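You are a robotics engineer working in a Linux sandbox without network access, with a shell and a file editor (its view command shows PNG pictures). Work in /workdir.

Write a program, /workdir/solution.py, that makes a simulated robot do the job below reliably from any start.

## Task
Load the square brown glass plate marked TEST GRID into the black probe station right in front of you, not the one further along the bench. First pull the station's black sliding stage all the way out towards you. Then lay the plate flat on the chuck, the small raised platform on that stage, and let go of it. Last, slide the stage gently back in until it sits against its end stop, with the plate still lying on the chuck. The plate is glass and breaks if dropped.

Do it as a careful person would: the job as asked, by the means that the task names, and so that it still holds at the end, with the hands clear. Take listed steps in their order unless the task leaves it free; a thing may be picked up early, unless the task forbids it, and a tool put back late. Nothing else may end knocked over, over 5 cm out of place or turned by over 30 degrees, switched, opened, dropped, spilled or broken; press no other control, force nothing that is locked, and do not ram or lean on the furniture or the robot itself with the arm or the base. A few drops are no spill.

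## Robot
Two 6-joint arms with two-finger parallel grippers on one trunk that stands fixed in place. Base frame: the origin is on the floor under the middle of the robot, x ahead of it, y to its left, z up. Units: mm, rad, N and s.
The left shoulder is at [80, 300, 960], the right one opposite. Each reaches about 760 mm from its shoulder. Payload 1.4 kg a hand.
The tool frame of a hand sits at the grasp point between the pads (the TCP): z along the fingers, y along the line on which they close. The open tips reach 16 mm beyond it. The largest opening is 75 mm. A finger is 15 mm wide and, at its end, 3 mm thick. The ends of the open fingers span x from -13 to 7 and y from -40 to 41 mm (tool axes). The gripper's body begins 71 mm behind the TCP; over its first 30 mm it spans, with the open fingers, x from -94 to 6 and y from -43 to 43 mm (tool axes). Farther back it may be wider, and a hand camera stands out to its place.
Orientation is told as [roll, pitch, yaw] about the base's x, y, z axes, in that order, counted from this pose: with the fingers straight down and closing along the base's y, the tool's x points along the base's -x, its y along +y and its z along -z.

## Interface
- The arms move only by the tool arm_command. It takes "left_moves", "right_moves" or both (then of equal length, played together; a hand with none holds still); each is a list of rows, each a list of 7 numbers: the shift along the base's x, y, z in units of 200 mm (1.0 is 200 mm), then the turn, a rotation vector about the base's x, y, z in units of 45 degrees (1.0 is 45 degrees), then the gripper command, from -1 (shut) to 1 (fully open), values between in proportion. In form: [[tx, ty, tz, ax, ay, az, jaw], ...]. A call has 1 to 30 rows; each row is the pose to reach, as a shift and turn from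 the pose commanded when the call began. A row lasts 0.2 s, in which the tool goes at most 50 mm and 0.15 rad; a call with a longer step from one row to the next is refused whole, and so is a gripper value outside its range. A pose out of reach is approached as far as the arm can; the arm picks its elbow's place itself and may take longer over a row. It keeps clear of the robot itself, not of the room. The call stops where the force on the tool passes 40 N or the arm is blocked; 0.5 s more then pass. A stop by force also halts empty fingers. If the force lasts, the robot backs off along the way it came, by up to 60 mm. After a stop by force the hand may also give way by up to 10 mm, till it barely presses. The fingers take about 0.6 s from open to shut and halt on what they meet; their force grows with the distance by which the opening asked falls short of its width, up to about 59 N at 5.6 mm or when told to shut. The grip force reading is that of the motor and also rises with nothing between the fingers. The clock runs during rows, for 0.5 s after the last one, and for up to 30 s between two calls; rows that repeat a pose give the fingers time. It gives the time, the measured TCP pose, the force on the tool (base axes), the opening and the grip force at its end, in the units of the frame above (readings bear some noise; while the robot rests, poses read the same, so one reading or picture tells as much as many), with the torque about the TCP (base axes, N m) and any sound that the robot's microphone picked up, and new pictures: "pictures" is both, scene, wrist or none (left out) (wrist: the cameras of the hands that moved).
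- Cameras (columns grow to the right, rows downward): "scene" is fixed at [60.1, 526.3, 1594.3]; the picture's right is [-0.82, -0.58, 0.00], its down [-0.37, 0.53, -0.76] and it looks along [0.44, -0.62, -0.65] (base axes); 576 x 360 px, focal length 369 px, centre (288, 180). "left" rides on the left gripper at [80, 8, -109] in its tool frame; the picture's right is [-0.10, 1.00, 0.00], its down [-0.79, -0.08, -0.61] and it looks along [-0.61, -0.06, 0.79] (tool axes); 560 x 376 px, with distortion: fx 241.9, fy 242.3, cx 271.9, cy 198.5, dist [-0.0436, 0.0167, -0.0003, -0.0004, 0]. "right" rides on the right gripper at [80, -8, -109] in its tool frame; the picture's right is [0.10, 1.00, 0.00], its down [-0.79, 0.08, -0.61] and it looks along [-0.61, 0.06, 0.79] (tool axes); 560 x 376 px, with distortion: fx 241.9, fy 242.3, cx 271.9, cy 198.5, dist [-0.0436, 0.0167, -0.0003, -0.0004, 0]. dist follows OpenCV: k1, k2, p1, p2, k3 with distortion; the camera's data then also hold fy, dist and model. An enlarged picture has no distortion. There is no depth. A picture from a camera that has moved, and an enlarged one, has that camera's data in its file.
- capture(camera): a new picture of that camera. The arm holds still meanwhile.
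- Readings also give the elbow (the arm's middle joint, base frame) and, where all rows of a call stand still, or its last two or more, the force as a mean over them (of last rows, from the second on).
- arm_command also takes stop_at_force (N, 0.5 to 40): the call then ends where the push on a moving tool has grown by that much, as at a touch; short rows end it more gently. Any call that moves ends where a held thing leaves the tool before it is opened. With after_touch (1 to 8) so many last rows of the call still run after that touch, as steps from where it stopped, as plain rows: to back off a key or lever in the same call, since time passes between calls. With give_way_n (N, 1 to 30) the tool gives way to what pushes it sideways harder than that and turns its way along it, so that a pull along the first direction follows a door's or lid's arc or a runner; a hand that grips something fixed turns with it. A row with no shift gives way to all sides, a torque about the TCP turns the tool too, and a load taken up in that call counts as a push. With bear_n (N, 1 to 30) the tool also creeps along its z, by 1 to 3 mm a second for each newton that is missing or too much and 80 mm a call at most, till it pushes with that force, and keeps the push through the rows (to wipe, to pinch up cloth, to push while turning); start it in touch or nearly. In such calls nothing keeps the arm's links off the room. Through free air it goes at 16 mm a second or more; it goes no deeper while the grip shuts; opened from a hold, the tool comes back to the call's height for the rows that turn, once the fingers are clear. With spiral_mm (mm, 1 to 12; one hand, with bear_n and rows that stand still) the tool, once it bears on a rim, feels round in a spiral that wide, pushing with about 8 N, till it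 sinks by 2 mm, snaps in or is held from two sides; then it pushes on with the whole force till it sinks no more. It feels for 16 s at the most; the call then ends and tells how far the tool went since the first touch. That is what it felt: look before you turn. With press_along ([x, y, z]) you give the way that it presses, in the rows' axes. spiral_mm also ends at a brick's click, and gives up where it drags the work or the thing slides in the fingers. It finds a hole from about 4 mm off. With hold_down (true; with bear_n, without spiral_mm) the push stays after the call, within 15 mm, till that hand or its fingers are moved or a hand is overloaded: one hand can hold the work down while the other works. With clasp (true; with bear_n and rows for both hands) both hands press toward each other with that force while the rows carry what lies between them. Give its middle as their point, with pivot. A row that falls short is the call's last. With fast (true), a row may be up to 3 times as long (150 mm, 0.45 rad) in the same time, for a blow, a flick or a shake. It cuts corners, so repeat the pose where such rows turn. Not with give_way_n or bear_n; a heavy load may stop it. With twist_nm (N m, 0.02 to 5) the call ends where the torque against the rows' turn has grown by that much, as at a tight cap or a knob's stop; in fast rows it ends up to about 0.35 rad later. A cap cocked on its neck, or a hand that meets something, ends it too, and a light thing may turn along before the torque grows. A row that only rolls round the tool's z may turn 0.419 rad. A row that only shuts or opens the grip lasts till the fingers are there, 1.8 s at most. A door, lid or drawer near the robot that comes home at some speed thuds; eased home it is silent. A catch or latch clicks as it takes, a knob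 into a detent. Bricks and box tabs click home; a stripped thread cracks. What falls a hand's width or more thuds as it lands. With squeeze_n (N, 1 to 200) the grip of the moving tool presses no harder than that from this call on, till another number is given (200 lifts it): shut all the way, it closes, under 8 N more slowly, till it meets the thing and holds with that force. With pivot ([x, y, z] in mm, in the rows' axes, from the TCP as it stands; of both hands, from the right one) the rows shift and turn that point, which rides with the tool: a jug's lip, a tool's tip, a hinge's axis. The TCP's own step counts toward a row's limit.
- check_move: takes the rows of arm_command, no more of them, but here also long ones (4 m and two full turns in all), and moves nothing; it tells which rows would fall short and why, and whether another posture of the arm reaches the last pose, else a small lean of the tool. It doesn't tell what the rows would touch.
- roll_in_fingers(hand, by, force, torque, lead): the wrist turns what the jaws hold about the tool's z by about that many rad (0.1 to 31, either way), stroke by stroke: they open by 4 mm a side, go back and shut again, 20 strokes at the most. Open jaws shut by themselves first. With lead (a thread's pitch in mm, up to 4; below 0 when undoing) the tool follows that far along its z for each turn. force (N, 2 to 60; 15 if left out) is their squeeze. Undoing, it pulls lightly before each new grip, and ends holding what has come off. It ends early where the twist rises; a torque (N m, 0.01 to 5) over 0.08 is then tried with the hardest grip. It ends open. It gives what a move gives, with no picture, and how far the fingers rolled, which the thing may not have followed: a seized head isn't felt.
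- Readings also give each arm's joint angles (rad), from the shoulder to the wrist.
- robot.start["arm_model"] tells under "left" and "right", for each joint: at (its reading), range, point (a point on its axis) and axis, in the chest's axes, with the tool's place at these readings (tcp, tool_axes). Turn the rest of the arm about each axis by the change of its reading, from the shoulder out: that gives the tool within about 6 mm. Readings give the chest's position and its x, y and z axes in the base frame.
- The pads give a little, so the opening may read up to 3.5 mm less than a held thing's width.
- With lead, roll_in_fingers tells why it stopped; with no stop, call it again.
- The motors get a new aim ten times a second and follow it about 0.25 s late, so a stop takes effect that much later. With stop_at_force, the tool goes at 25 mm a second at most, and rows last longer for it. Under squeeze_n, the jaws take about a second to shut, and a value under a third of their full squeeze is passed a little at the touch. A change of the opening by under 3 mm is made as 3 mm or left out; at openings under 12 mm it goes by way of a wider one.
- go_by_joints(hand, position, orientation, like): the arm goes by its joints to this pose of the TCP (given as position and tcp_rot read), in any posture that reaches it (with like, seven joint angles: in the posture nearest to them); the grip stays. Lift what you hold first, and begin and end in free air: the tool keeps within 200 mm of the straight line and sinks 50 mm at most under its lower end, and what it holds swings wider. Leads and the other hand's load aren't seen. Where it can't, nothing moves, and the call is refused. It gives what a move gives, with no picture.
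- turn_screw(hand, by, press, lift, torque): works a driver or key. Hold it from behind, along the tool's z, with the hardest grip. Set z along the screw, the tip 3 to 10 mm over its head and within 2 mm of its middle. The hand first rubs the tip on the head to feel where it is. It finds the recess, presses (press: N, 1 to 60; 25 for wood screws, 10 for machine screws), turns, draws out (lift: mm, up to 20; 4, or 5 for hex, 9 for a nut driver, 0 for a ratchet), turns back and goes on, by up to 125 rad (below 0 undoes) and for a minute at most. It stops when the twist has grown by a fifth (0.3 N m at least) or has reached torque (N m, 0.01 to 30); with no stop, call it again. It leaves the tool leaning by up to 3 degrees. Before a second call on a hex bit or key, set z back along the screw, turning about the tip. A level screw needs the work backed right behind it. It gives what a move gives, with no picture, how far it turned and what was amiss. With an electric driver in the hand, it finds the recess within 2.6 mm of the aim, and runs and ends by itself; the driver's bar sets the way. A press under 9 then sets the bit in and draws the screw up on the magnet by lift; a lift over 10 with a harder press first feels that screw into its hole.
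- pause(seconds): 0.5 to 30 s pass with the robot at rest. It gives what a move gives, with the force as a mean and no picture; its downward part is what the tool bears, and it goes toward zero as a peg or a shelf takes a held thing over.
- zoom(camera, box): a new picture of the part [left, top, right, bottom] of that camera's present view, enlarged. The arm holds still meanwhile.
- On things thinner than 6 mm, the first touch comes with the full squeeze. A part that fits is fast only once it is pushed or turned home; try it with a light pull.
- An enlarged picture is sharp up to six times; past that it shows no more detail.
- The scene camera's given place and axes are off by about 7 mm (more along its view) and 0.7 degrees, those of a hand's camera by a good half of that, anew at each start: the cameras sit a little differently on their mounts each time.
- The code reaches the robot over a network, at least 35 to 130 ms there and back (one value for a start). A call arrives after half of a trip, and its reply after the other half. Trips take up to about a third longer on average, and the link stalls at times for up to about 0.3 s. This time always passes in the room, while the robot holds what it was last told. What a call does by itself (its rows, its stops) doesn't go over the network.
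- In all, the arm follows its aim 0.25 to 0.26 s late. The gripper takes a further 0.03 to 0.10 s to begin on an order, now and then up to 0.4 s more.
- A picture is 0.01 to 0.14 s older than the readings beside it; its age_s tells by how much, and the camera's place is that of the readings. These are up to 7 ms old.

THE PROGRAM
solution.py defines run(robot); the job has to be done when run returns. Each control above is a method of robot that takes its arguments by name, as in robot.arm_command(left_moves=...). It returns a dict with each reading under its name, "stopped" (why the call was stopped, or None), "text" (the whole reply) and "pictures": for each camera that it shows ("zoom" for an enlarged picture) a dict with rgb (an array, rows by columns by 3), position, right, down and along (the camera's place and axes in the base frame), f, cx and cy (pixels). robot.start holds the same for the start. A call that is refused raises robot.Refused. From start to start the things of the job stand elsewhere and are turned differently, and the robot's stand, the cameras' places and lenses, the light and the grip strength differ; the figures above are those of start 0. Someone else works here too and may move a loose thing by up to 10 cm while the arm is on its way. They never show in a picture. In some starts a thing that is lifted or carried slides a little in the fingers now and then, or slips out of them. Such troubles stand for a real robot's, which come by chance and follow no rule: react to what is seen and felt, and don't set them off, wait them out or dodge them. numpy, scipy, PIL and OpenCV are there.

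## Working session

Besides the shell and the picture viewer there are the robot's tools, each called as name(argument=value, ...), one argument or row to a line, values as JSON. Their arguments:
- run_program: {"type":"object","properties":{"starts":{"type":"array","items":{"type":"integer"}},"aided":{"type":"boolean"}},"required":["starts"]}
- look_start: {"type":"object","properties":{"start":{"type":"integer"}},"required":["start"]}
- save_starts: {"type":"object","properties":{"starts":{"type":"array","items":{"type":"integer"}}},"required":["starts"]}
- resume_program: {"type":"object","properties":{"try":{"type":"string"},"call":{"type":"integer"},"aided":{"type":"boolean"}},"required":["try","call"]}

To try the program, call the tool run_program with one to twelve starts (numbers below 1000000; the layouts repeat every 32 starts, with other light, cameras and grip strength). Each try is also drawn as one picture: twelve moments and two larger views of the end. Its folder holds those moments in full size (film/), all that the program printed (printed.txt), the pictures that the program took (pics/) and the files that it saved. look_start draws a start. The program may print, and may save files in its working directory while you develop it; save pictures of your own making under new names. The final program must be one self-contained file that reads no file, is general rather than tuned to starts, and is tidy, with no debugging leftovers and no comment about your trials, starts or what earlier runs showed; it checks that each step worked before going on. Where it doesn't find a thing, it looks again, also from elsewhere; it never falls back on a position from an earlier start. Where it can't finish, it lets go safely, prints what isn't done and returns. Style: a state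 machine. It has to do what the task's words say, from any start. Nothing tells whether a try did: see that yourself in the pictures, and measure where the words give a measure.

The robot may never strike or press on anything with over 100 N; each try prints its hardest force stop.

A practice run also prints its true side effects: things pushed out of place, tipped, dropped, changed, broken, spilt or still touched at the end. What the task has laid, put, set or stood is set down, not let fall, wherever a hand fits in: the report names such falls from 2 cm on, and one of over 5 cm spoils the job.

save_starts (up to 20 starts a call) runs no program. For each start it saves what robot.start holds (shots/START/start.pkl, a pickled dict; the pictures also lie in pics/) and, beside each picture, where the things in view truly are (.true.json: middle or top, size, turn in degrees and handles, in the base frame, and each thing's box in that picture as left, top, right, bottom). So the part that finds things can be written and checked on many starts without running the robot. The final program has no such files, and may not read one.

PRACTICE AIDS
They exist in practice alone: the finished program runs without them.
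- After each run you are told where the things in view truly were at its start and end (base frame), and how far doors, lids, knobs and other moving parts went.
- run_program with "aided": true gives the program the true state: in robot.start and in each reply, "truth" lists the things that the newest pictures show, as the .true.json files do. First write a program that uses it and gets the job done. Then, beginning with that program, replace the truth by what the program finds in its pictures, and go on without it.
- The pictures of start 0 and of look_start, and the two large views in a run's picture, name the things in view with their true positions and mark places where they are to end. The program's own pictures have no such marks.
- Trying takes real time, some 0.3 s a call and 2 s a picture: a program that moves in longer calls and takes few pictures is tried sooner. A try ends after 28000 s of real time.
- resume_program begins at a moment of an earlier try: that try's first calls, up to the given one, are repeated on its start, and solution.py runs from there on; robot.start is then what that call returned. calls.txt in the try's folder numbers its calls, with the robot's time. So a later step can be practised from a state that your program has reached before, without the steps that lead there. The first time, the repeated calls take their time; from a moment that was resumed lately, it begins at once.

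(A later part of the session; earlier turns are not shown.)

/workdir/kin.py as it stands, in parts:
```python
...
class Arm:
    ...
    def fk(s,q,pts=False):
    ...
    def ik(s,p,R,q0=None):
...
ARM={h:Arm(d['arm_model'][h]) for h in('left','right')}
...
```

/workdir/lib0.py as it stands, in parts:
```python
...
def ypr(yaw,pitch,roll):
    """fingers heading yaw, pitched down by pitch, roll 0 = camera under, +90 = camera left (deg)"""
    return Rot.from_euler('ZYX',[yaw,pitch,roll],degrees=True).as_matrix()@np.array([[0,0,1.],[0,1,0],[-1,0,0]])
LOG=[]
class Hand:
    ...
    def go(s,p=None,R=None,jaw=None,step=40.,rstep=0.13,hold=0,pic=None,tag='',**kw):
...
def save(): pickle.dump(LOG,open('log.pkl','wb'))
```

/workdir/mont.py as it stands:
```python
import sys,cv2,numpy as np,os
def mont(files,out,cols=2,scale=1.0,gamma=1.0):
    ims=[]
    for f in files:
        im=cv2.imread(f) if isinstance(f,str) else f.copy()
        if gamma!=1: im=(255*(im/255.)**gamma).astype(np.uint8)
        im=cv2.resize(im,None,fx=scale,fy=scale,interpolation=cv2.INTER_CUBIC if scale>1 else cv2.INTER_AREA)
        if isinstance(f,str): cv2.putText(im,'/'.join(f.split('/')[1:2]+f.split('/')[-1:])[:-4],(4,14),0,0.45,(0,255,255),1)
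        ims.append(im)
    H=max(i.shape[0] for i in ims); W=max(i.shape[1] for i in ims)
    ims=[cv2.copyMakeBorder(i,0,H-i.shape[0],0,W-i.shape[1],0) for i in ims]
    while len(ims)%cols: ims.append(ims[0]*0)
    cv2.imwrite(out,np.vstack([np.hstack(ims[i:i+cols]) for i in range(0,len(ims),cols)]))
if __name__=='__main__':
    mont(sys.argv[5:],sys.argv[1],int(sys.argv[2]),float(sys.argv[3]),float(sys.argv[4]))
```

View /workdir/v/a.png

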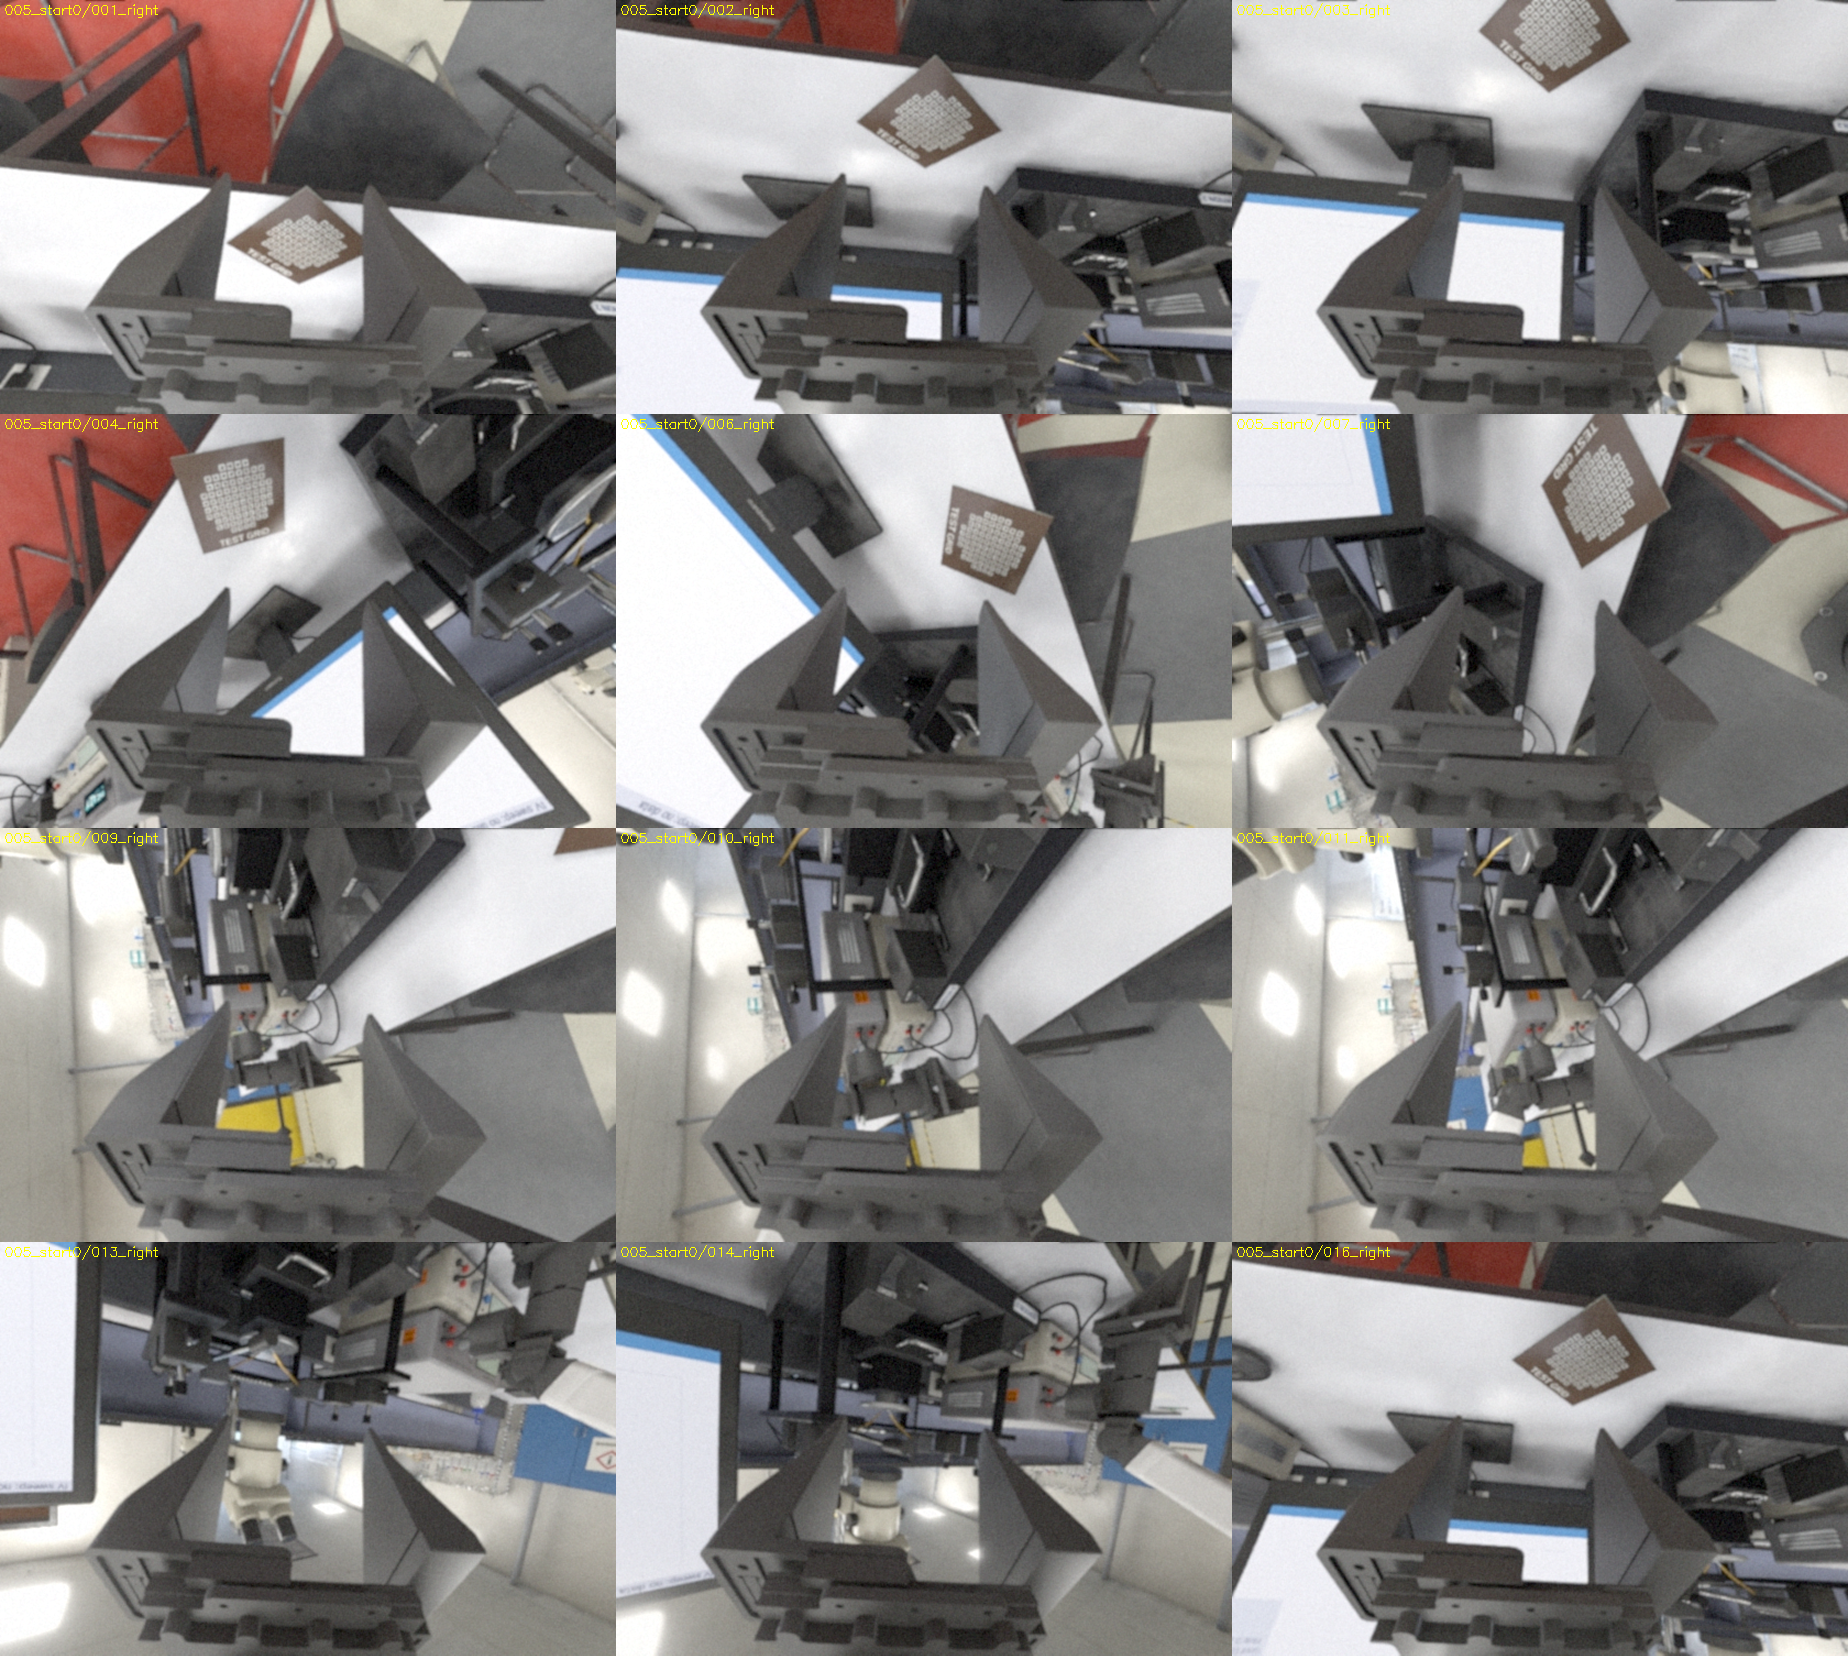

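View /workdir/v/b.png

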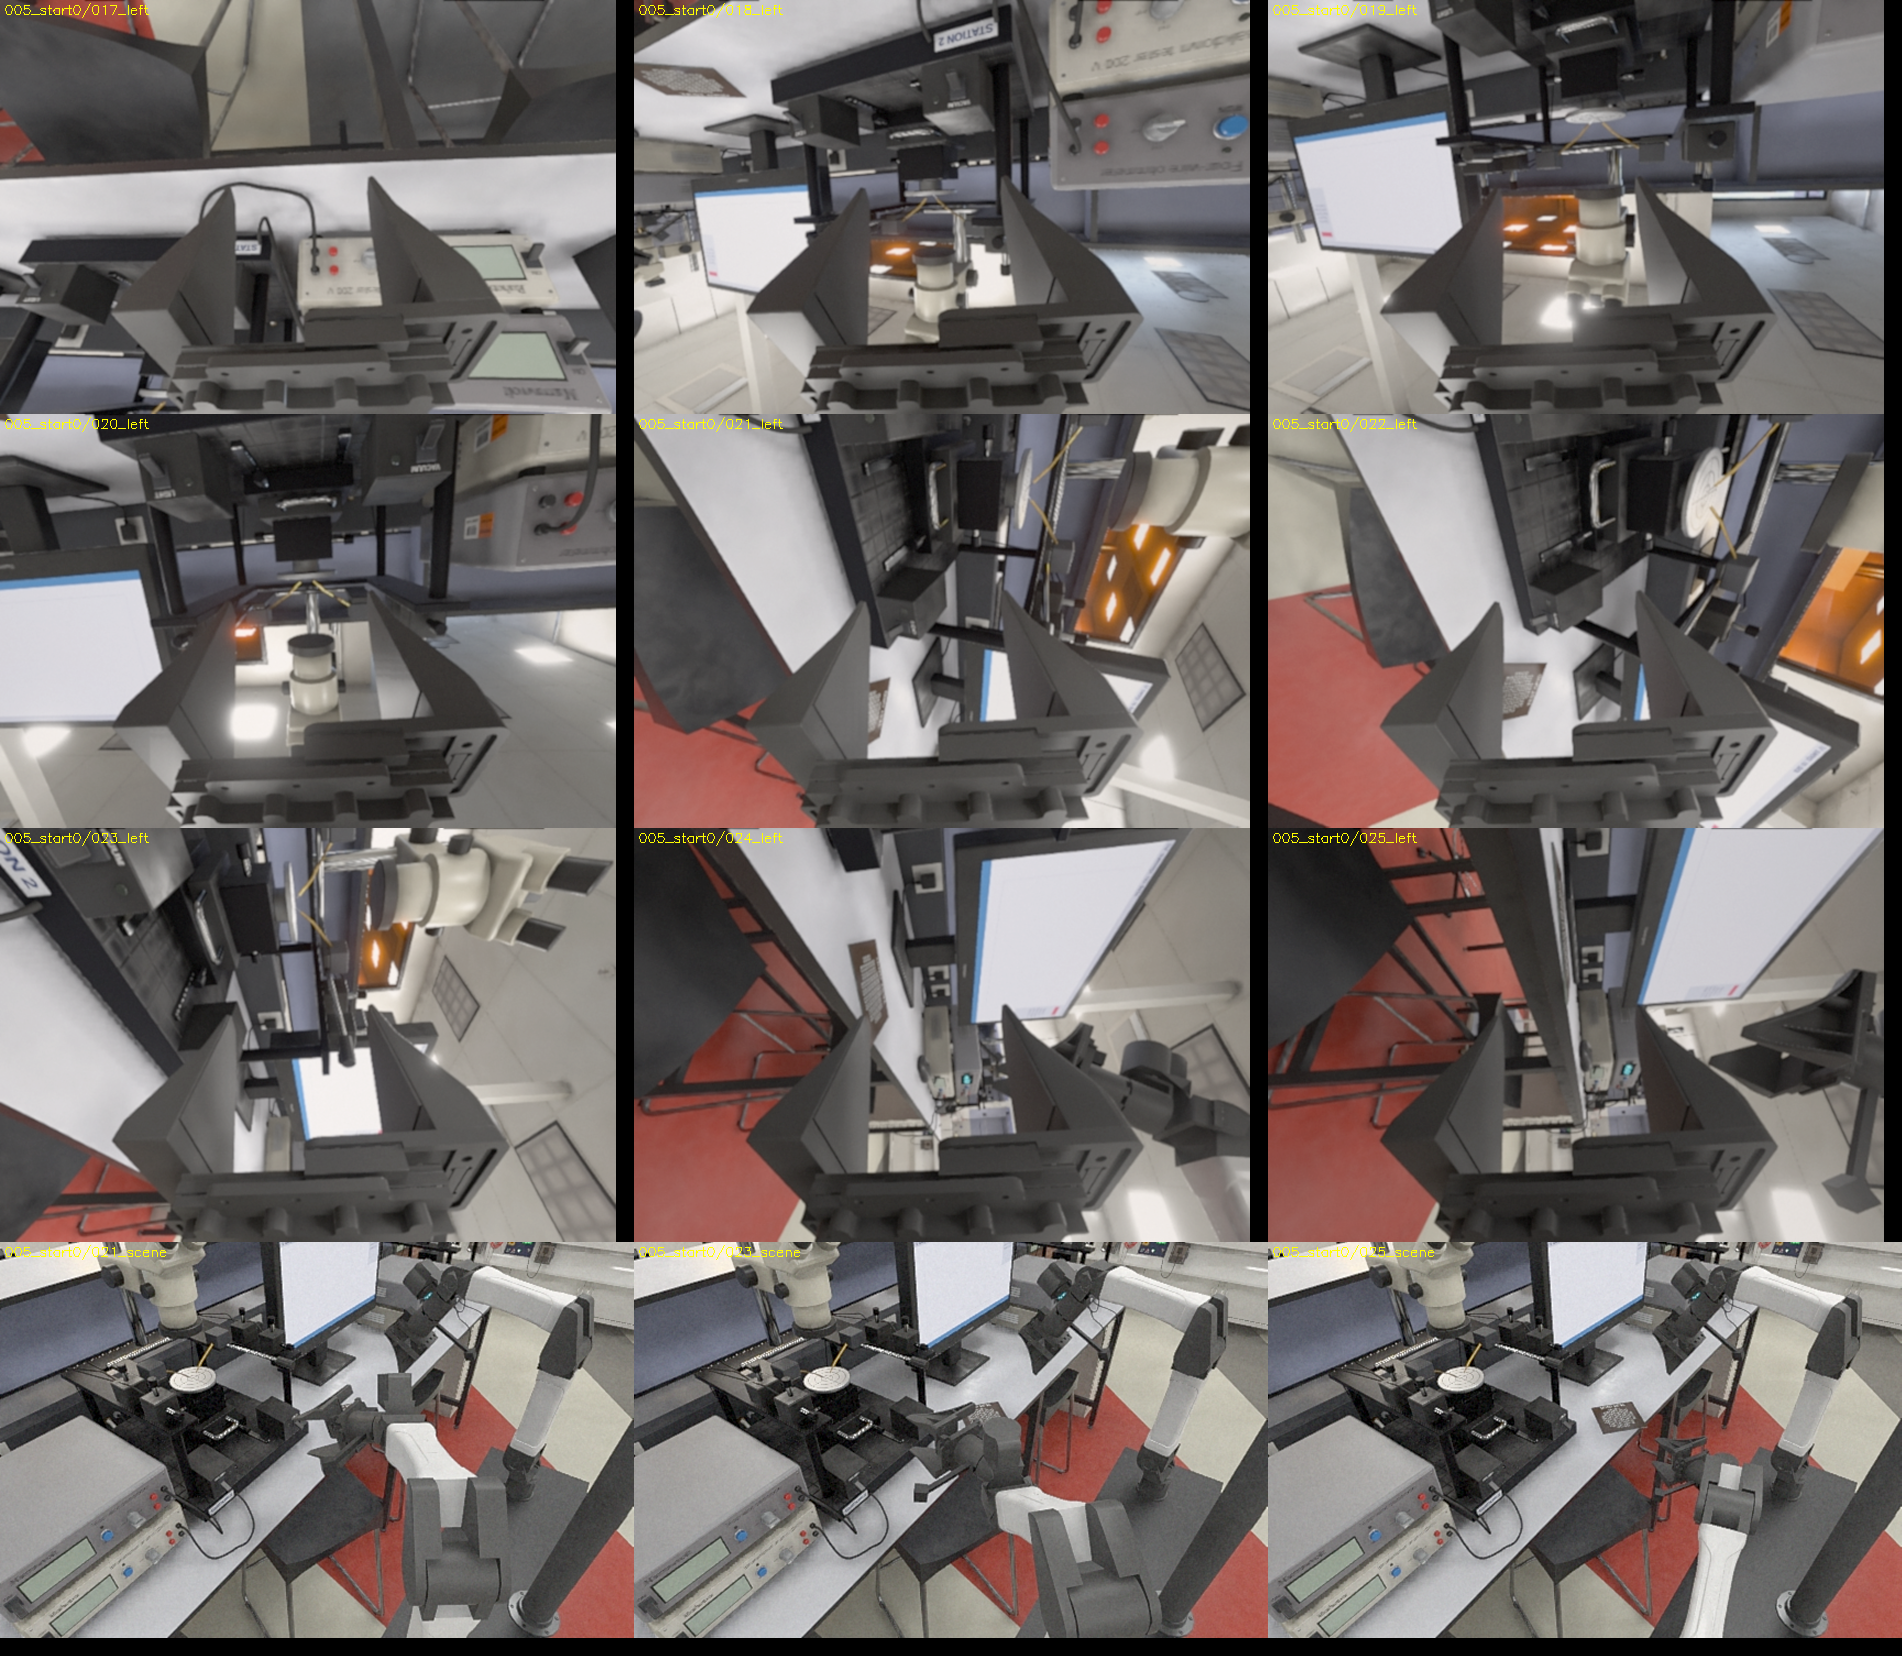

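```bash
cd /workdir; cat >> lib0.py <<'EOF'
CAMP={'left':np.array([80,8,-109.]),'right':np.array([80,-8,-109.])}
def proj(pic,P):
    P=np.atleast_2d(P)-pic['position']; c=P@np.array([pic['right'],pic['down'],pic['along']]).T
    x=c[:,:2]/c[:,2:]
    if 'dist' in pic:
        k=pic['dist']; r2=(x**2).sum(1,keepdims=True); x=x*(1+k[0]*r2+k[1]*r2**2)
    return x*[pic['f'],pic.get('fy',pic['f'])]+[pic['cx'],pic['cy']]
def aim(side,target,R,dist,off=14):
    d=R@np.array([-np.sin(np.radians(off)),0,np.cos(np.radians(off))])
    return np.array(target)-d*dist-R@CAMP[side]
def zoom_on(robot,cam,pic,P,pad=25,tag=''):
    u=proj(pic,P); lo=u.min(0)-pad; hi=u.max(0)+pad
    H,W=pic['rgb'].shape[:2]
    r=robot.zoom(camera=cam,box=[int(max(0,lo[0])),int(max(0,lo[1])),int(min(W,hi[0])),int(min(H,hi[1]))])
    LOG.append(dict(r,tag=tag+'zoom',side=cam)); return r
def thing(r,n): return [t for t in r['truth'] if t['name']==n][0]
def corners(t):
    a=np.radians(t['yaw']+45+90*np.arange(4)); return np.array(t['centre'])+np.c_[89.8*np.cos(a),89.8*np.sin(a),0*a+1]
EOF
cat > t3.py <<'EOF'
from kin import *
from lib0 import ypr,aim
np.set_printoptions(precision=2,suppress=True,linewidth=200)
T=[523,-277,902]
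def chk(h,L):
    q=None
    for o,dist,off in L:
        R=ypr(*o); p=aim(h,T,R,dist,off)
        q,e=ARM[h].ik(p,R,q); P=ARM[h].fk(q,True)[2]
        print(h,o,dist,p.round(),q,'%.1f'%e,'wrist',P[4].round(),P[5].round())
chk('right',[((0,70,0),250,12),((0,60,0),280,12),((0,45,0),300,12),((30,55,0),280,12),((-30,55,0),280,12),((0,55,45),280,12),((0,55,90),280,12),((30,45,90),280,12),((0,40,90),300,12),((0,55,-45),280,12),((0,55,-90),280,12),((-30,45,-90),280,12),((0,35,-90),300,12),((0,60,0),280,12)])
chk('left',[((-40,40,0),330,12),((-50,45,45),330,12),((-40,40,90),330,12),((-20,30,90),330,12),((-60,30,90),330,12),((-45,15,90),300,12),((-45,50,90),300,12),((-50,45,-45),330,12),((-60,35,-60),330,12),((-40,40,0),330,12)])
EOF
python3 t3.py
```

```text
right (0, 70, 0) 250 [ 503. -269. 1039.] [0.07 0.62 0.   0.76 1.41 1.6  0.07] 0.0 wrist [ 462. -271. 1280.] [ 524. -266. 1224.]
right (0, 60, 0) 280 [ 459. -269. 1056.] [0.09 0.21 0.   1.33 1.08 1.61 0.08] 0.0 wrist [ 378. -272. 1286.] [ 448. -266. 1241.]
right (0, 45, 0) 300 [ 405. -269. 1045.] [ 0.12 -0.24  0.    1.93  0.67  1.65  0.08] 0.0 wrist [ 267. -275. 1246.] [ 346. -266. 1221.]
right (30, 55, 0) 280 [ 453. -308. 1050.] [-0.11  0.16  0.    1.44  1.04  1.22 -0.54] 0.0 wrist [ 365. -334. 1275.] [ 435. -342. 1230.]
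right (-30, 55, 0) 280 [ 461. -232. 1050.] [0.27 0.25 0.   1.31 1.12 1.99 0.7 ] 0.0 wrist [ 378. -211. 1277.] [ 443. -193. 1228.]
right (0, 55, 45) 280 [ 446. -287. 1049.] [-0.06  0.02  0.    1.63  0.88  1.54  0.74] 0.0 wrist [ 333. -316. 1264.] [ 408. -320. 1226.]
right (0, 55, 90) 280 [ 435. -299. 1042.] [-0.15 -0.12  0.    1.86  0.79  1.48  1.45] 0.0 wrist [ 298. -336. 1239.] [ 372. -348. 1200.]
right (30, 45, 90) 280 [ 438. -351. 1024.] [-0.46  0.1   0.    1.78  0.76  0.94  0.75] 0.0 wrist [ 326. -432. 1207.] [ 389. -464. 1161.]
right (0, 40, 90) 300 [ 387. -295. 1027.] [-0.19 -0.49  0.    2.35  0.42  1.42  1.45] 0.0 wrist [ 204. -328. 1182.] [ 284. -344. 1164.]
right (0, 55, -45) 280 [ 436. -256. 1043.] [ 0.24  0.02  0.    1.66  0.87  1.71 -0.59] 0.0 wrist [ 326. -235. 1258.] [ 398. -217. 1219.]
right (0, 55, -90) 280 [ 422. -255. 1032.] [ 0.32 -0.12  0.    1.9   0.78  1.75 -1.3 ] 0.0 wrist [ 288. -224. 1230.] [ 358. -201. 1191.]
right (-30, 45, -90) 280 [ 428. -197. 1013.] [ 0.61  0.19  0.    1.7   0.85  2.26 -0.59] 0.0 wrist [ 324. -117. 1199.] [ 378.  -79. 1146.]
right (0, 35, -90) 300 [ 367. -259. 1001.] [ 0.46 -0.54  0.    2.53  0.25  1.94 -1.29] 0.0 wrist [ 179. -241. 1142.] [ 253. -204. 1128.]
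right (0, 60, 0) 280 [ 459. -269. 1056.] [0.09 0.21 0.   1.33 1.08 1.61 0.08] 0.0 wrist [ 378. -272. 1286.] [ 448. -266. 1241.]
left (-40, 40, 0) 330 [ 398. -183. 1048.] [1.01 0.76 0.   0.71 0.83 1.81 0.21] 0.0 wrist [ 293.  -72. 1238.] [ 336. -141. 1218.]
left (-50, 45, 45) 330 [ 416. -171. 1055.] [ 1.    0.88  0.    0.43  1.04  1.66 -0.7 ] 0.0 wrist [ 303.  -74. 1247.] [ 346. -142. 1222.]
left (-40, 40, 90) 330 [ 386. -177. 1033.] [ 1.13  0.59  0.    1.17  0.55  1.9  -1.28] 0.0 wrist [ 237.  -80. 1190.] [ 272. -153. 1169.]
left (-20, 30, 90) 330 [ 341. -223. 1002.] [ 1.32  0.91  0.    0.84  0.62  2.37 -0.94] 0.0 wrist [ 178. -165. 1138.] [ 198. -242. 1113.]
left (-60, 30, 90) 330 [ 419. -119. 1002.] [ 0.9   0.32  0.    1.85 -0.07  1.45 -1.64] 0.0 wrist [ 269.   34. 1122.] [ 321.  -32. 1119.]
left (-45, 15, 90) 300 [ 383. -162.  942.] [ 1.13  0.59  0.    1.99 -0.73  1.9  -1.48] 0.0 wrist [ 208.  -15. 1005.] [ 243.  -89. 1023.]
left (-45, 50, 90) 300 [ 422. -201. 1038.] [ 1.06  1.05  0.    0.24  1.14  1.74 -1.37] 7.1 wrist [ 289. -108. 1217.] [ 327. -176. 1186.]
left (-50, 45, -45) 330 [ 434. -167. 1063.] [0.84 0.97 0.   0.24 1.13 1.55 0.76] 3.5 wrist [ 358.  -32. 1251.] [ 412.  -92. 1228.]
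left (-60, 35, -60) 330 [ 444. -129. 1035.] [0.71 0.54 0.   1.25 0.42 1.29 0.85] 0.0 wrist [ 370.   36. 1192.] [ 433.  -18. 1180.]
left (-40, 40, 0) 330 [ 398. -183. 1048.] [1.01 0.76 0.   0.71 0.83 1.81 0.21] 0.0 wrist [ 293.  -72. 1238.] [ 336. -141. 1218.]
```

```bash
cd /workdir; cat > e2.py <<'EOF'
def run(robot):
    L=Hand(robot,'left'); Rr=Hand(robot,'right')
    t=thing(robot.start,'photomask'); T=np.array(t['centre']); C=corners(t)
    Rr.go([360,-300,1000],ypr(0,80,0))
    for i,(o,d) in enumerate([((0,70,0),250),((0,60,0),280),((0,45,0),300),((30,55,0),280),((-30,55,0),280),((0,55,45),280),((0,55,90),280),((30,45,90),280),((0,40,90),300),((0,55,-45),280),((0,55,-90),280),((-30,45,-90),280),((0,35,-90),300),((0,60,0),280)]):
        R=ypr(*o); r=Rr.go(aim('right',T,R,d,12),R,pic='wrist',hold=2)
        zoom_on(robot,'right',r['pictures']['right'],C)
    Rr.go([330,-520,1080],ypr(-20,55,0))
    L.go([350,280,1000],ypr(0,70,0)); L.go([380,50,1080],ypr(-30,40,0))
    for i,(o,d) in enumerate([((-40,40,0),330),((-50,45,45),330),((-40,40,90),330),((-20,30,90),330),((-60,30,90),330),((-45,15,90),300),((-45,40,90),300),((-50,40,-45),330),((-60,35,-60),330),((-40,40,0),330)]):
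        R=ypr(*o); r=L.go(aim('left',T,R,d,12),R,pic='wrist',hold=2)
        zoom_on(robot,'left',r['pictures']['left'],C)
    save()
EOF
cat lib0.py e2.py > solution.py
```

```text
(no output)
```

run_program(
  starts=[0,12,13],
  aided=true,
)

```text
start 0: the program ran to its end; ended at 65 s after 52 calls; force stops 0; side effects: none; picture: runs/006_start0/film.png
truly, at the start (base frame, mm): probe station 2 stage middle [759.0, 40.0, 1009.0], slid to 0.0 (shut 0.0, open 190.0); photomask middle [523.0, -277.0, 901.0], turned 50.0 degrees; probe station 2 chuck top [760.0, 40.0, 1105.0], turned -90.0 degrees; breakdown tester lead middle [511.0, 217.0, 918.0]; breakdown tester range knob middle [563.0, 350.0, 947.0], turned to 0.0 degrees (shut 0.0, open 180.0); breakdown tester run button middle [570.0, 398.0, 952.0], slid to -0.0 (shut 0.0, open 4.0); ohmmeter range knob middle [568.0, 350.0, 1047.0], turned to 0.0 degrees (shut 0.0, open 180.0); ohmmeter run button middle [575.0, 398.0, 1052.0], slid to -0.0 (shut 0.0, open 4.0); probe station 2 ring light switch middle [557.0, -87.0, 977.0], turned to -0.0 degrees (shut 0.0, open 50.0); ohmmeter power switch middle [567.0, 542.0, 1044.0], turned to -0.0 degrees (shut 0.0, open 50.0); breakdown tester middle [710.0, 410.0, 950.0], turned -90.0 degrees; ohmmeter middle [715.0, 410.0, 1050.0], turned -90.0 degrees; lab stool middle [570.0, -130.0, 333.0], turned -110.0 degrees
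truly, at the end (base frame, mm): probe station 2 stage middle [759.0, 40.0, 1009.0], slid to 0.0 (shut 0.0, open 190.0); photomask middle [523.0, -277.0, 901.0], turned 50.0 degrees; probe station 2 chuck top [760.0, 40.0, 1105.0], turned -90.0 degrees; probe station 2 ring light switch middle [557.0, -87.0, 977.0], turned to -0.0 degrees (shut 0.0, open 50.0); computer mouse middle [570.0, -740.0, 919.0], turned -10.0 degrees; probe station 2 vacuum switch middle [557.0, 165.0, 977.0], turned to -0.0 degrees (shut 0.0, open 50.0); computer monitor middle [770.0, -465.0, 1133.0], turned -90.0 degrees; capacitance meter power switch middle [562.0, -833.0, 944.0], turned to -0.0 degrees (shut 0.0, open 50.0); breakdown tester lead middle [511.0, 217.0, 918.0]; ohmmeter lead middle [528.0, 248.0, 981.0]
truly, parts that move: probe station 2 stage slides from 0 (shut) to 190 (open) mm: 0 at the start, 0 to 0 on the way, 0 at the end; breakdown tester range knob turns from 0 (shut) to 180 (open) degrees: 0 at the start, 0 to 0 on the way, 0 at the end; breakdown tester run button slides from 0 (shut) to 4 (open) mm: -0 at the start, -0 to -0 on the way, -0 at the end; ohmmeter range knob turns from 0 (shut) to 180 (open) degrees: 0 at the start, 0 to 0 on the way, 0 at the end; ohmmeter run button slides from 0 (shut) to 4 (open) mm: -0 at the start, -0 to -0 on the way, -0 at the end; probe station 2 ring light switch turns from 0 (shut) to 50 (open) degrees: -0 at the start, -0 to -0 on the way, -0 at the end; ohmmeter power switch turns from 0 (shut) to 50 (open) degrees: -0 at the start, -0 to -0 on the way, -0 at the end; probe station 2 probe lift lever turns from 0 (shut) to 36 (open) degrees: 36 at the start, 36 to 36 on the way, 36 at the end
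.1] gap 75.1 stop None
 right t 17.9 cmd [ 437.82 -351.33 1023.25] err [0.58 1.23 0.15] [-0.36 -0.18 -0.39] F [-1.0, 2.1, -1.0] gap 75.1 stop None
 right t 20.0 cmd [ 386.85 -294.63 1025.69] err [ 1.15 -0.67  1.61] [0.11 0.32 0.1 ] F [1.3, -1.7, 1.4] gap 75.1 stop None
 right t 24.9 cmd [ 436.41 -255.94 1041.65] err [-1.01 -0.16  0.55] [ 0.39 -0.28 -0.47] F [-2.0, -1.1, -1.2] gap 75.1 stop None
 right t 27.4 cmd [ 421.87 -255.22 1031.47] err [-0.07 -0.38 -2.27] [ 0.46  0.56 -0.5 ] F [3.2, -0.2, 1.3] gap 75.1 stop None
 right t 29.5 cmd [ 428.02 -197.01 1011.93] err [-1.12  0.21 -0.33] [ 0.16 -0.07  0.39] F [-2.0, -3.2, -1.0] gap 75.1 stop None
 right t 31.6 cmd [ 367.32 -259.37 1000.24] err [1.58 0.47 2.16] [-0.11  0.11 -0.39] F [1.5, 3.1, 1.2] gap 75.1 stop None
 right t 35.3 cmd [ 459.43 -269.   1054.68] err [-0.43  0.5  -0.08] [-0.25 -0.43  0.37] F [-2.8, 0.1, -2.2] gap 75.1 stop None
 right t 37.6 cmd [ 330. -520. 1080.] err [ 1.3 -0.8  1.8] [-0.41 -0.17  0.06] F [-2.4, 3.8, -4.2] gap 75.1 stop None
 left t 39.0 cmd [ 350.  280. 1000.] err [ 2.4 -1.3  0.6] [-0.11  0.   -0.33] F [3.9, 0.9, 2.4] gap 75.1 stop None
 left t 41.0 cmd [ 380.   50. 1080.] err [-5.1  0.8 -2.1] [0.04 0.75 0.21] F [-3.9, 5.8, -4.2] gap 75.1 stop None
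 left t 43.2 cmd [ 398.01 -182.56 1047.15] err [-2.11  0.06  5.45] [-0.11 -0.01 -0.19] F [-4.5, 6.7, -3.4] gap 75.1 stop None
 left t 45.9 cmd [ 416.42 -171.31 1053.87] err [-2.22 -1.19  2.63] [-0.17 -0.34  0.27] F [-0.1, -2.0, 1.5] gap 75.1 stop None
 left t 48.2 cmd [ 386.28 -177.15 1032.29] err [ -0.18   0.35 -10.19] [ 0.97  0.88 -0.  ] F [3.5, -5.4, 2.0] gap 75.1 stop None
 left t 50.0 cmd [ 341.37 -223.01 1000.97] err [0.83 2.11 1.73] [-0.04  0.21 -0.52] F [-1.6, 7.9, -1.7] gap 75.1 stop None
 left t 52.3 cmd [ 418.56 -118.89 1000.97] err [ 1.24 -0.61 -6.77] [0.65 0.51 0.29] F [2.0, -4.2, -1.2] gap 75.1 stop None
 left t 54.0 cmd [ 383.09 -162.02  941.01] err [ 0.31 -0.18  8.29] [-0.33 -0.49 -0.33] F [1.0, -0.5, 2.0] gap 75.1 stop None
 left t 55.9 cmd [ 406.99 -185.92 1013.43] err [-1.19 -0.58  6.17] [-1.03 -1.11 -0.1 ] F [-2.8, 3.8, 0.0] gap 75.1 stop None
 left t 60.5 cmd [ 425.23 -156.75 1048.92] err [-0.33 -1.35 -8.02] [ 1.2   0.23 -0.07] F [4.0, -5.7, 1.9] gap 75.1 stop None
 left t 62.0 cmd [ 444.14 -128.68 1033.96] err [ 1.26 -0.92 -9.36] [ 1.21  0.3  -0.  ] F [5.6, -5.4, 0.8] gap 75.1 stop None
 left t 64.6 cmd [ 398.01 -182.56 1047.15] err [-0.61  1.86  4.85] [-0.74 -0.09  0.19] F [-3.6, 5.7, -3.2] gap 75.1 stop None

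start 12: the program ran to its end; ended at 65 s after 52 calls; force stops 0; side effects: none; picture: runs/006_start12/film.png
truly, at the start (base frame, mm): probe station 2 stage middle [759.0, 40.0, 1009.0], slid to 0.0 (shut 0.0, open 190.0); photomask middle [528.0, -283.0, 901.0], turned 21.0 degrees; probe station 2 chuck top [760.0, 40.0, 1105.0], turned -90.0 degrees; breakdown tester lead middle [511.0, 217.0, 918.0]; ohmmeter lead middle [529.0, 247.0, 979.0]; breakdown tester range knob middle [563.0, 350.0, 947.0], turned to 0.0 degrees (shut 0.0, open 180.0); breakdown tester run button middle [570.0, 398.0, 952.0], slid to -0.0 (shut 0.0, open 4.0); probe station 2 vacuum switch middle [557.0, 165.0, 977.0], turned to -0.0 degrees (shut 0.0, open 50.0); ohmmeter range knob middle [568.0, 350.0, 1047.0], turned to 0.0 degrees (shut 0.0, open 180.0); ohmmeter run button middle [575.0, 398.0, 1052.0], slid to -0.0 (shut 0.0, open 4.0); probe station 2 ring light switch middle [557.0, -87.0, 977.0], turned to -0.0 degrees (shut 0.0, open 50.0); breakdown tester middle [710.0, 410.0, 950.0], turned -90.0 degrees; ohmmeter middle [715.0, 410.0, 1050.0], turned -90.0 degrees; lab stool middle [570.0, -130.0, 333.0], turned -110.0 degrees
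truly, at the end (base frame, mm): probe station 2 stage middle [759.0, 40.0, 1009.0], slid to 0.0 (shut 0.0, open 190.0); photomask middle [528.0, -283.0, 901.0], turned 21.0 degrees; probe station 2 chuck top [760.0, 40.0, 1105.0], turned -90.0 degrees; probe station 2 ring light switch middle [557.0, -87.0, 977.0], turned to -0.0 degrees (shut 0.0, open 50.0); computer mouse middle [570.0, -740.0, 919.0], turned -10.0 degrees; probe station 2 vacuum switch middle [557.0, 165.0, 977.0], turned to -0.0 degrees (shut 0.0, open 50.0); source meter power switch middle [567.0, -833.0, 1056.0], turned to 50.0 degrees (shut 0.0, open 50.0); capacitance meter power switch middle [562.0, -833.0, 944.0], turned to -0.0 degrees (shut 0.0, open 50.0); computer monitor middle [770.0, -465.0, 1133.0], turned -90.0 degrees; breakdown tester lead middle [511.0, 217.0, 918.0]
truly, parts that move: probe station 2 stage slides from 0 (shut) to 190 (open) mm: 0 at the start, 0 to 0 on the way, 0 at the end; breakdown tester range knob turns from 0 (shut) to 180 (open) degrees: 0 at the start, 0 to 0 on the way, 0 at the end; breakdown tester run button slides from 0 (shut) to 4 (open) mm: -0 at the start, -0 to -0 on the way, -0 at the end; probe station 2 vacuum switch turns from 0 (shut) to 50 (open) degrees: -0 at the start, -0 to -0 on the way, -0 at the end; ohmmeter range knob turns from 0 (shut) to 180 (open) degrees: 0 at the start, 0 to 0 on the way, 0 at the end; ohmmeter run button slides from 0 (shut) to 4 (open) mm: -0 at the start, -0 to -0 on the way, -0 at the end; probe station 2 ring light switch turns from 0 (shut) to 50 (open) degrees: -0 at the start, -0 to -0 on the way, -0 at the end; probe station 2 probe lift lever turns from 0 (shut) to 36 (open) degrees: 36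 at the start, 36 to 36 on the way, 36 at the end
 75.0 stop None
 right t 18.1 cmd [ 442.82 -357.33 1023.25] err [-1.22  0.03  0.65] [-0.05 -0.14 -0.22] F [-3.3, 2.6, -1.6] gap 75.0 stop None
 right t 20.2 cmd [ 391.85 -300.63 1025.69] err [1.05 0.33 0.41] [0.29 0.1  0.39] F [2.7, -1.8, 1.2] gap 75.0 stop None
 right t 25.2 cmd [ 441.41 -261.94 1041.65] err [0.29 0.24 0.35] [ 0.51 -0.23 -0.08] F [-1.4, -1.3, -1.2] gap 75.0 stop None
 right t 27.7 cmd [ 426.87 -261.22 1031.47] err [ 1.93  0.62 -1.37] [ 0.52  0.62 -0.39] F [3.2, 0.9, 1.2] gap 75.0 stop None
 right t 29.8 cmd [ 433.02 -203.01 1011.93] err [ 0.28 -0.89 -0.53] [0.35 0.03 0.1 ] F [-1.5, -2.5, -1.2] gap 75.0 stop None
 right t 31.9 cmd [ 372.32 -265.37 1000.24] err [1.28 0.67 0.46] [-0.29  0.17 -0.28] F [1.9, 1.6, 2.3] gap 75.0 stop None
 right t 35.7 cmd [ 464.43 -275.   1054.68] err [-1.03 -0.2   1.62] [-0.54 -0.31  0.37] F [-4.8, 0.6, -2.8] gap 75.0 stop None
 right t 38.0 cmd [ 330. -520. 1080.] err [1.6 0.9 2.3] [-0.35 -0.   -0.57] F [-2.3, 3.4, -2.4] gap 75.0 stop None
 left t 39.4 cmd [ 350.  280. 1000.] err [ 4.  -1.   0.9] [-0.22 -0.28 -0.19] F [2.9, 0.8, 0.3] gap 75.0 stop None
 left t 41.4 cmd [ 380.   50. 1080.] err [-3.5  1.9 -4.5] [-0.22  0.89 -0.02] F [-4.2, 3.8, -3.7] gap 75.0 stop None
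 left t 43.9 cmd [ 403.01 -188.56 1047.15] err [ 1.79 -0.44  5.35] [-0.59 -0.42 -0.04] F [-0.1, 1.3, -0.2] gap 75.0 stop None
 left t 46.2 cmd [ 421.42 -177.31 1053.87] err [-4.02 -0.79 -1.77] [-3.61  2.45  5.19] F [-0.7, -1.3, 0.8] gap 75.0 stop None
 left t 48.6 cmd [ 391.28 -183.15 1032.29] err [ -3.48  -0.25 -10.59] [-3.79  3.44  4.1 ] F [2.4, -6.2, 1.6] gap 75.0 stop None
 left t 50.3 cmd [ 346.37 -229.01 1000.97] err [-4.17  2.01  0.53] [-5.81  0.89  2.62] F [-1.5, 8.2, -1.6] gap 75.0 stop None
 left t 52.7 cmd [ 423.56 -124.89 1000.97] err [-0.76  1.79 -6.67] [-3.33  4.88  3.39] F [1.5, -3.1, -1.6] gap 75.0 stop None
 left t 54.4 cmd [ 388.09 -168.02  941.01] err [-1.09  0.12  3.49] [-5.17  3.57  0.93] F [0.1, -0.8, 1.2] gap 75.0 stop None
 left t 56.5 cmd [ 411.99 -191.92 1013.43] err [-3.79  0.52  5.67] [-4.85  1.87  3.59] F [-3.0, 5.3, -0.6] gap 75.0 stop None
 left t 61.2 cmd [ 430.23 -162.75 1048.92] err [ -3.33   0.15 -10.72] [-1.04  3.8   4.82] F [4.4, -5.0, 2.1] gap 75.0 stop None
 left t 62.8 cmd [ 449.14 -134.68 1033.96] err [ -1.44   2.58 -10.76] [-0.78  4.94  4.47] F [3.1, -3.3, -0.3] gap 75.0 stop None
 left t 65.3 cmd [ 403.01 -188.56 1047.15] err [-4.51 -0.04  0.75] [-4.28  2.58  4.79] F [-3.0, 5.9, -2.1] gap 75.0 stop None

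start 13: the program ran to its end; ended at 66 s after 52 calls; force stops 0; side effects: none; picture: runs/006_start13/film.png
truly, at the start (base frame, mm): probe station 2 stage middle [759.0, 40.0, 1009.0], slid to 0.0 (shut 0.0, open 190.0); photomask middle [582.0, -233.0, 901.0], turned 180.0 degrees; probe station 2 chuck top [760.0, 40.0, 1105.0], turned -90.0 degrees; breakdown tester lead middle [511.0, 217.0, 918.0]; ohmmeter lead middle [532.0, 249.0, 974.0]; breakdown tester range knob middle [563.0, 350.0, 947.0], turned to 0.0 degrees (shut 0.0, open 180.0); breakdown tester run button middle [570.0, 398.0, 952.0], slid to -0.0 (shut 0.0, open 4.0); probe station 2 vacuum switch middle [557.0, 165.0, 977.0], turned to -0.0 degrees (shut 0.0, open 50.0); ohmmeter range knob middle [568.0, 350.0, 1047.0], turned to 0.0 degrees (shut 0.0, open 180.0); ohmmeter run button middle [575.0, 398.0, 1052.0], slid to -0.0 (shut 0.0, open 4.0); probe station 2 ring light switch middle [557.0, -87.0, 977.0], turned to -0.0 degrees (shut 0.0, open 50.0); breakdown tester middle [710.0, 410.0, 950.0], turned -90.0 degrees; ohmmeter middle [715.0, 410.0, 1050.0], turned -90.0 degrees; lab stool middle [570.0, -130.0, 333.0], turned -110.0 degrees
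truly, at the end (base frame, mm): probe station 2 stage middle [759.0, 40.0, 1009.0], slid to 0.0 (shut 0.0, open 190.0); photomask middle [582.0, -233.0, 901.0], turned 180.0 degrees; probe station 2 chuck top [760.0, 40.0, 1105.0], turned -90.0 degrees; probe station 2 ring light switch middle [557.0, -87.0, 977.0], turned to -0.0 degrees (shut 0.0, open 50.0); probe station 2 vacuum switch middle [557.0, 165.0, 977.0], turned to -0.0 degrees (shut 0.0, open 50.0); breakdown tester lead middle [511.0, 217.0, 918.0]; probe station 2 probe lift lever middle [785.0, 33.0, 1158.0], turned to 36.0 degrees (shut 0.0, open 36.0); computer mouse middle [570.0, -740.0, 919.0], turned -10.0 degrees; ohmmeter lead middle [528.0, 248.0, 979.0]; capacitance meter power switch middle [562.0, -833.0, 944.0], turned to -0.0 degrees (shut 0.0, open 50.0); computer monitor middle [770.0, -465.0, 1133.0], turned -90.0 degrees
truly, parts that move: probe station 2 stage slides from 0 (shut) to 190 (open) mm: 0 at the start, 0 to 0 on the way, 0 at the end; breakdown tester range knob turns from 0 (shut) to 180 (open) degrees: 0 at the start, 0 to 0 on the way, 0 at the end; breakdown tester run button slides from 0 (shut) to 4 (open) mm: -0 at the start, -0 to -0 on the way, -0 at the end; probe station 2 vacuum switch turns from 0 (shut) to 50 (open) degrees: -0 at the start, -0 to -0 on the way, -0 at the end; ohmmeter range knob turns from 0 (shut) to 180 (open) degrees: 0 at the start, 0 to 0 on the way, 0 at the end; ohmmeter run button slides from 0 (shut) to 4 (open) mm: -0 at the start, -0 to -0 on the way, -0 at the end; probe station 2 ring light switch turns from 0 (shut) to 50 (open) degrees: -0 at the start, -0 to -0 on the way, -0 at the end; probe station 2 probe lift lever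 turns from 0 (shut) to 36 (open) degrees: 36 at the start, 36 to 36 on the way, 36 at the end
 right t 18.2 cmd [ 496.82 -307.33 1023.25] err [-44.12 -16.07  -9.15] [1.08 0.53 0.81] F [-2.9, 1.8, -1.7] gap 75.0 stop None
 right t 20.4 cmd [ 445.85 -250.63 1025.69] err [-44.95 -19.17  -7.89] [1.08 0.28 1.6 ] F [1.5, 0.4, 2.8] gap 75.0 stop None
 right t 25.4 cmd [ 495.41 -211.94 1041.65] err [-45.71 -18.16  -9.25] [-0.45  1.39 -0.95] F [-3.6, -1.3, -2.3] gap 75.0 stop None
 right t 27.9 cmd [ 480.87 -211.22 1031.47] err [-44.47 -17.98 -11.07] [-1.19  0.75 -1.31] F [3.2, 1.1, 1.9] gap 75.0 stop None
 right t 30.1 cmd [ 487.02 -153.01 1011.93] err [-44.22 -19.09  -8.73] [-0.88  0.88 -0.87] F [-2.9, -4.0, -2.0] gap 75.0 stop None
 right t 32.3 cmd [ 426.32 -215.37 1000.24] err [-44.82 -16.73 -10.34] [-1.31  0.24 -1.71] F [1.8, 2.9, 0.6] gap 75.0 stop None
 right t 36.0 cmd [ 518.43 -225.   1054.68] err [-45.03 -17.6   -9.18] [-0.16  1.58  0.32] F [-4.3, -0.1, -2.2] gap 75.0 stop None
 right t 38.6 cmd [ 330. -520. 1080.] err [-47.1 -16.8  -8.9] [ 0.22  1.86 -0.29] F [0.8, 2.8, -0.5] gap 75.0 stop None
 left t 40.0 cmd [ 350.  280. 1000.] err [2.7 1.3 0.5] [-0.27  0.12 -0.38] F [1.4, 1.1, 0.6] gap 75.0 stop None
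 left t 42.1 cmd [ 380.   50. 1080.] err [-3.9  1.8 -1.9] [-0.13  1.04  0.15] F [-3.5, 4.8, -4.7] gap 75.0 stop None
 left t 44.3 cmd [ 457.01 -138.56 1047.15] err [1.49 1.96 1.95] [-0.57 -0.29  0.67] F [-5.0, 6.6, -3.9] gap 75.0 stop None
 left t 47.1 cmd [ 475.42 -127.31 1053.87] err [-1.62  0.31  4.93] [-0.17 -0.34  0.33] F [-5.6, 6.0, -3.9] gap 75.0 stop None
 left t 49.4 cmd [ 445.28 -133.15 1032.29] err [ 0.72  0.25 -8.09] [0.4  0.84 0.11] F [3.3, -5.6, 1.0] gap 75.0 stop None
 left t 51.2 cmd [ 400.37 -179.01 1000.97] err [-0.87  0.51  4.23] [-0.2  -0.04 -0.41] F [-3.4, 9.2, -2.4] gap 75.0 stop None
 left t 53.6 cmd [ 477.56  -74.89 1000.97] err [ 1.44 -1.21 -3.47] [0.01 0.01 0.4 ] F [2.7, -3.9, -0.5] gap 75.0 stop None
 left t 55.3 cmd [ 442.09 -118.02  941.01] err [-0.99 -1.08 10.39] [-0.49 -0.49 -0.22] F [-0.4, 1.5, 2.9] gap 75.0 stop None
 left t 57.3 cmd [ 465.99 -141.92 1013.43] err [-2.19 -0.28  3.67] [-0.05 -0.38 -0.22] F [-3.5, 5.4, -1.7] gap 75.0 stop None
 left t 62.1 cmd [ 484.23 -112.75 1048.92] err [ 0.07 -1.25 -9.02] [ 0.85  0.3  -0.29] F [5.8, -4.5, 1.8] gap 75.0 stop None
 left t 63.6 cmd [ 503.14  -84.68 1033.96] err [  3.56  -1.52 -11.36] [ 0.83  0.63 -0.03] F [6.8, -3.9, 0.7] gap 75.0 stop None
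 left t 66.2 cmd [ 457.01 -138.56 1047.15] err [-0.11  0.66  4.25] [-1.03  0.08 -0.03] F [-4.3, 5.3, -2.9] gap 75.0 stop None
```

```bash
cd /workdir; python3 mont.py v/a.png 4 0.8 1 $(ls runs/006_start0/pics/*_zoom.png | sed -n '1,8p;15,22p'); python3 -c "
import pickle
L=pickle.load(open('runs/006_start12/log.pkl','rb'))
for l in L:
    if l['side']=='left' and 'cmd' in l: print([ (k,v) for k,v in l.items() if k not in L[0] ], l['text'].split('\n')[-3:-2])
print(L[2]['text'],L[2].keys(),{k:v for k,v in L[2]['pictures']['zoom'].items() if k!='rgb'})
" | cut -c1-600
```

```text
[("left joints allow a turn about the tool's z of", [2.269, -2.094])] ["left joints allow a turn about the tool's z of: [2.269, -2.094]"]
[("left joints allow a turn about the tool's z of", [2.269, -1.92])] ["left joints allow a turn about the tool's z of: [2.269, -1.92]"]
[('left_mean force', [-0.87, 1.97, -0.81]), ('right_mean force', [-0.69, 1.4, -0.68]), ("left joints allow a turn about the tool's z of", [2.269, -1.745])] ["left joints allow a turn about the tool's z of: [2.269, -1.745]"]
[('left hand out of reach, approached as far as the arm can', "row 8 (row 8: the arm can't take that pose from this posture; short by 4.0 mm and 0.122 rad)"), ("left joints allow a turn about the tool's z of", [1.396, 0.0])] ["left joints allow a turn about the tool's z of: [1.396, 0.0]"]
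[('left_mean force', [3.19, -6.02, 1.39]), ('right_mean force', [-0.45, 1.4, -0.53]), ("left joints allow a turn about the tool's z of", [0.873, -3.316])] ["left joints allow a turn about the tool's z of: [0.873, -3.316]"]
[('left_mean force', [-1.94, 8.93, -1.92]), ('right_mean force', [-0.39, 1.18, -0.41]), ("left joints allow a turn about the tool's z of", [1.222, -2.967])] ["left joints allow a turn about the tool's z of: [1.222, -2.967]"]
[('left_mean force', [3.4, -4.46, -0.2]), ('right_mean force', [-0.28, 1.25, -0.17]), ("left joints allow a turn about the tool's z of", [0.524, -3.665])] ["left joints allow a turn about the tool's z of: [0.524, -3.665]"]
[('left_mean force', [-0.53, 1.25, 1.4]), ('right_mean force', [-0.73, 1.15, -0.61]), ("left joints allow a turn about the tool's z of", [0.524, -3.316])] ["left joints allow a turn about the tool's z of: [0.524, -3.316]"]
[('left_mean force', [-3.33, 6.23, -1.5]), ('right_mean force', [-0.6, 1.48, -0.84]), ("left joints allow a turn about the tool's z of", [0.698, -3.316])] ["left joints allow a turn about the tool's z of: [0.698, -3.316]"]
[('left_mean force', [6.03, -7.18, 3.27]), ('right_mean force', [-0.25, 1.1, -0.57]), ("left joints allow a turn about the tool's z of", [2.967, -1.047])] ["left joints allow a turn about the tool's z of: [2.967, -1.047]"]
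[('left_mean force', [4.41, -3.86, 0.97]), ('right_mean force', [-0.3, 1.06, -0.45]), ("left joints allow a turn about the tool's z of", [2.967, -1.047])] ["left joints allow a turn about the tool's z of: [2.967, -1.047]"]
[('left_mean force', [-3.29, 5.74, -3.24]), ('right_mean force', [-0.21, 1.12, -0.5]), ("left joints allow a turn about the tool's z of", [2.443, -1.745])] ["left joints allow a turn about the tool's z of: [2.443, -1.745]"]
2.21 times; it has an f, cx and cy of its own dict_keys(['stopped', 'text', '2.21 times; it has an f, cx and cy of its own', 'truth', 'pictures', 'tag', 'side']) {'position': array([ 394.5, -285. , 1116.3]), 'right': array([-0.0926,  0.9953, -0.0255]), 'down': array([0.5263, 0.0708, 0.8473]), 'along': array([ 0.8452,  0.0651, -0.5303]), 'f': 534.5, 'cx': 322.7, 'cy': 449.3, 'age_s': 0.046}
```

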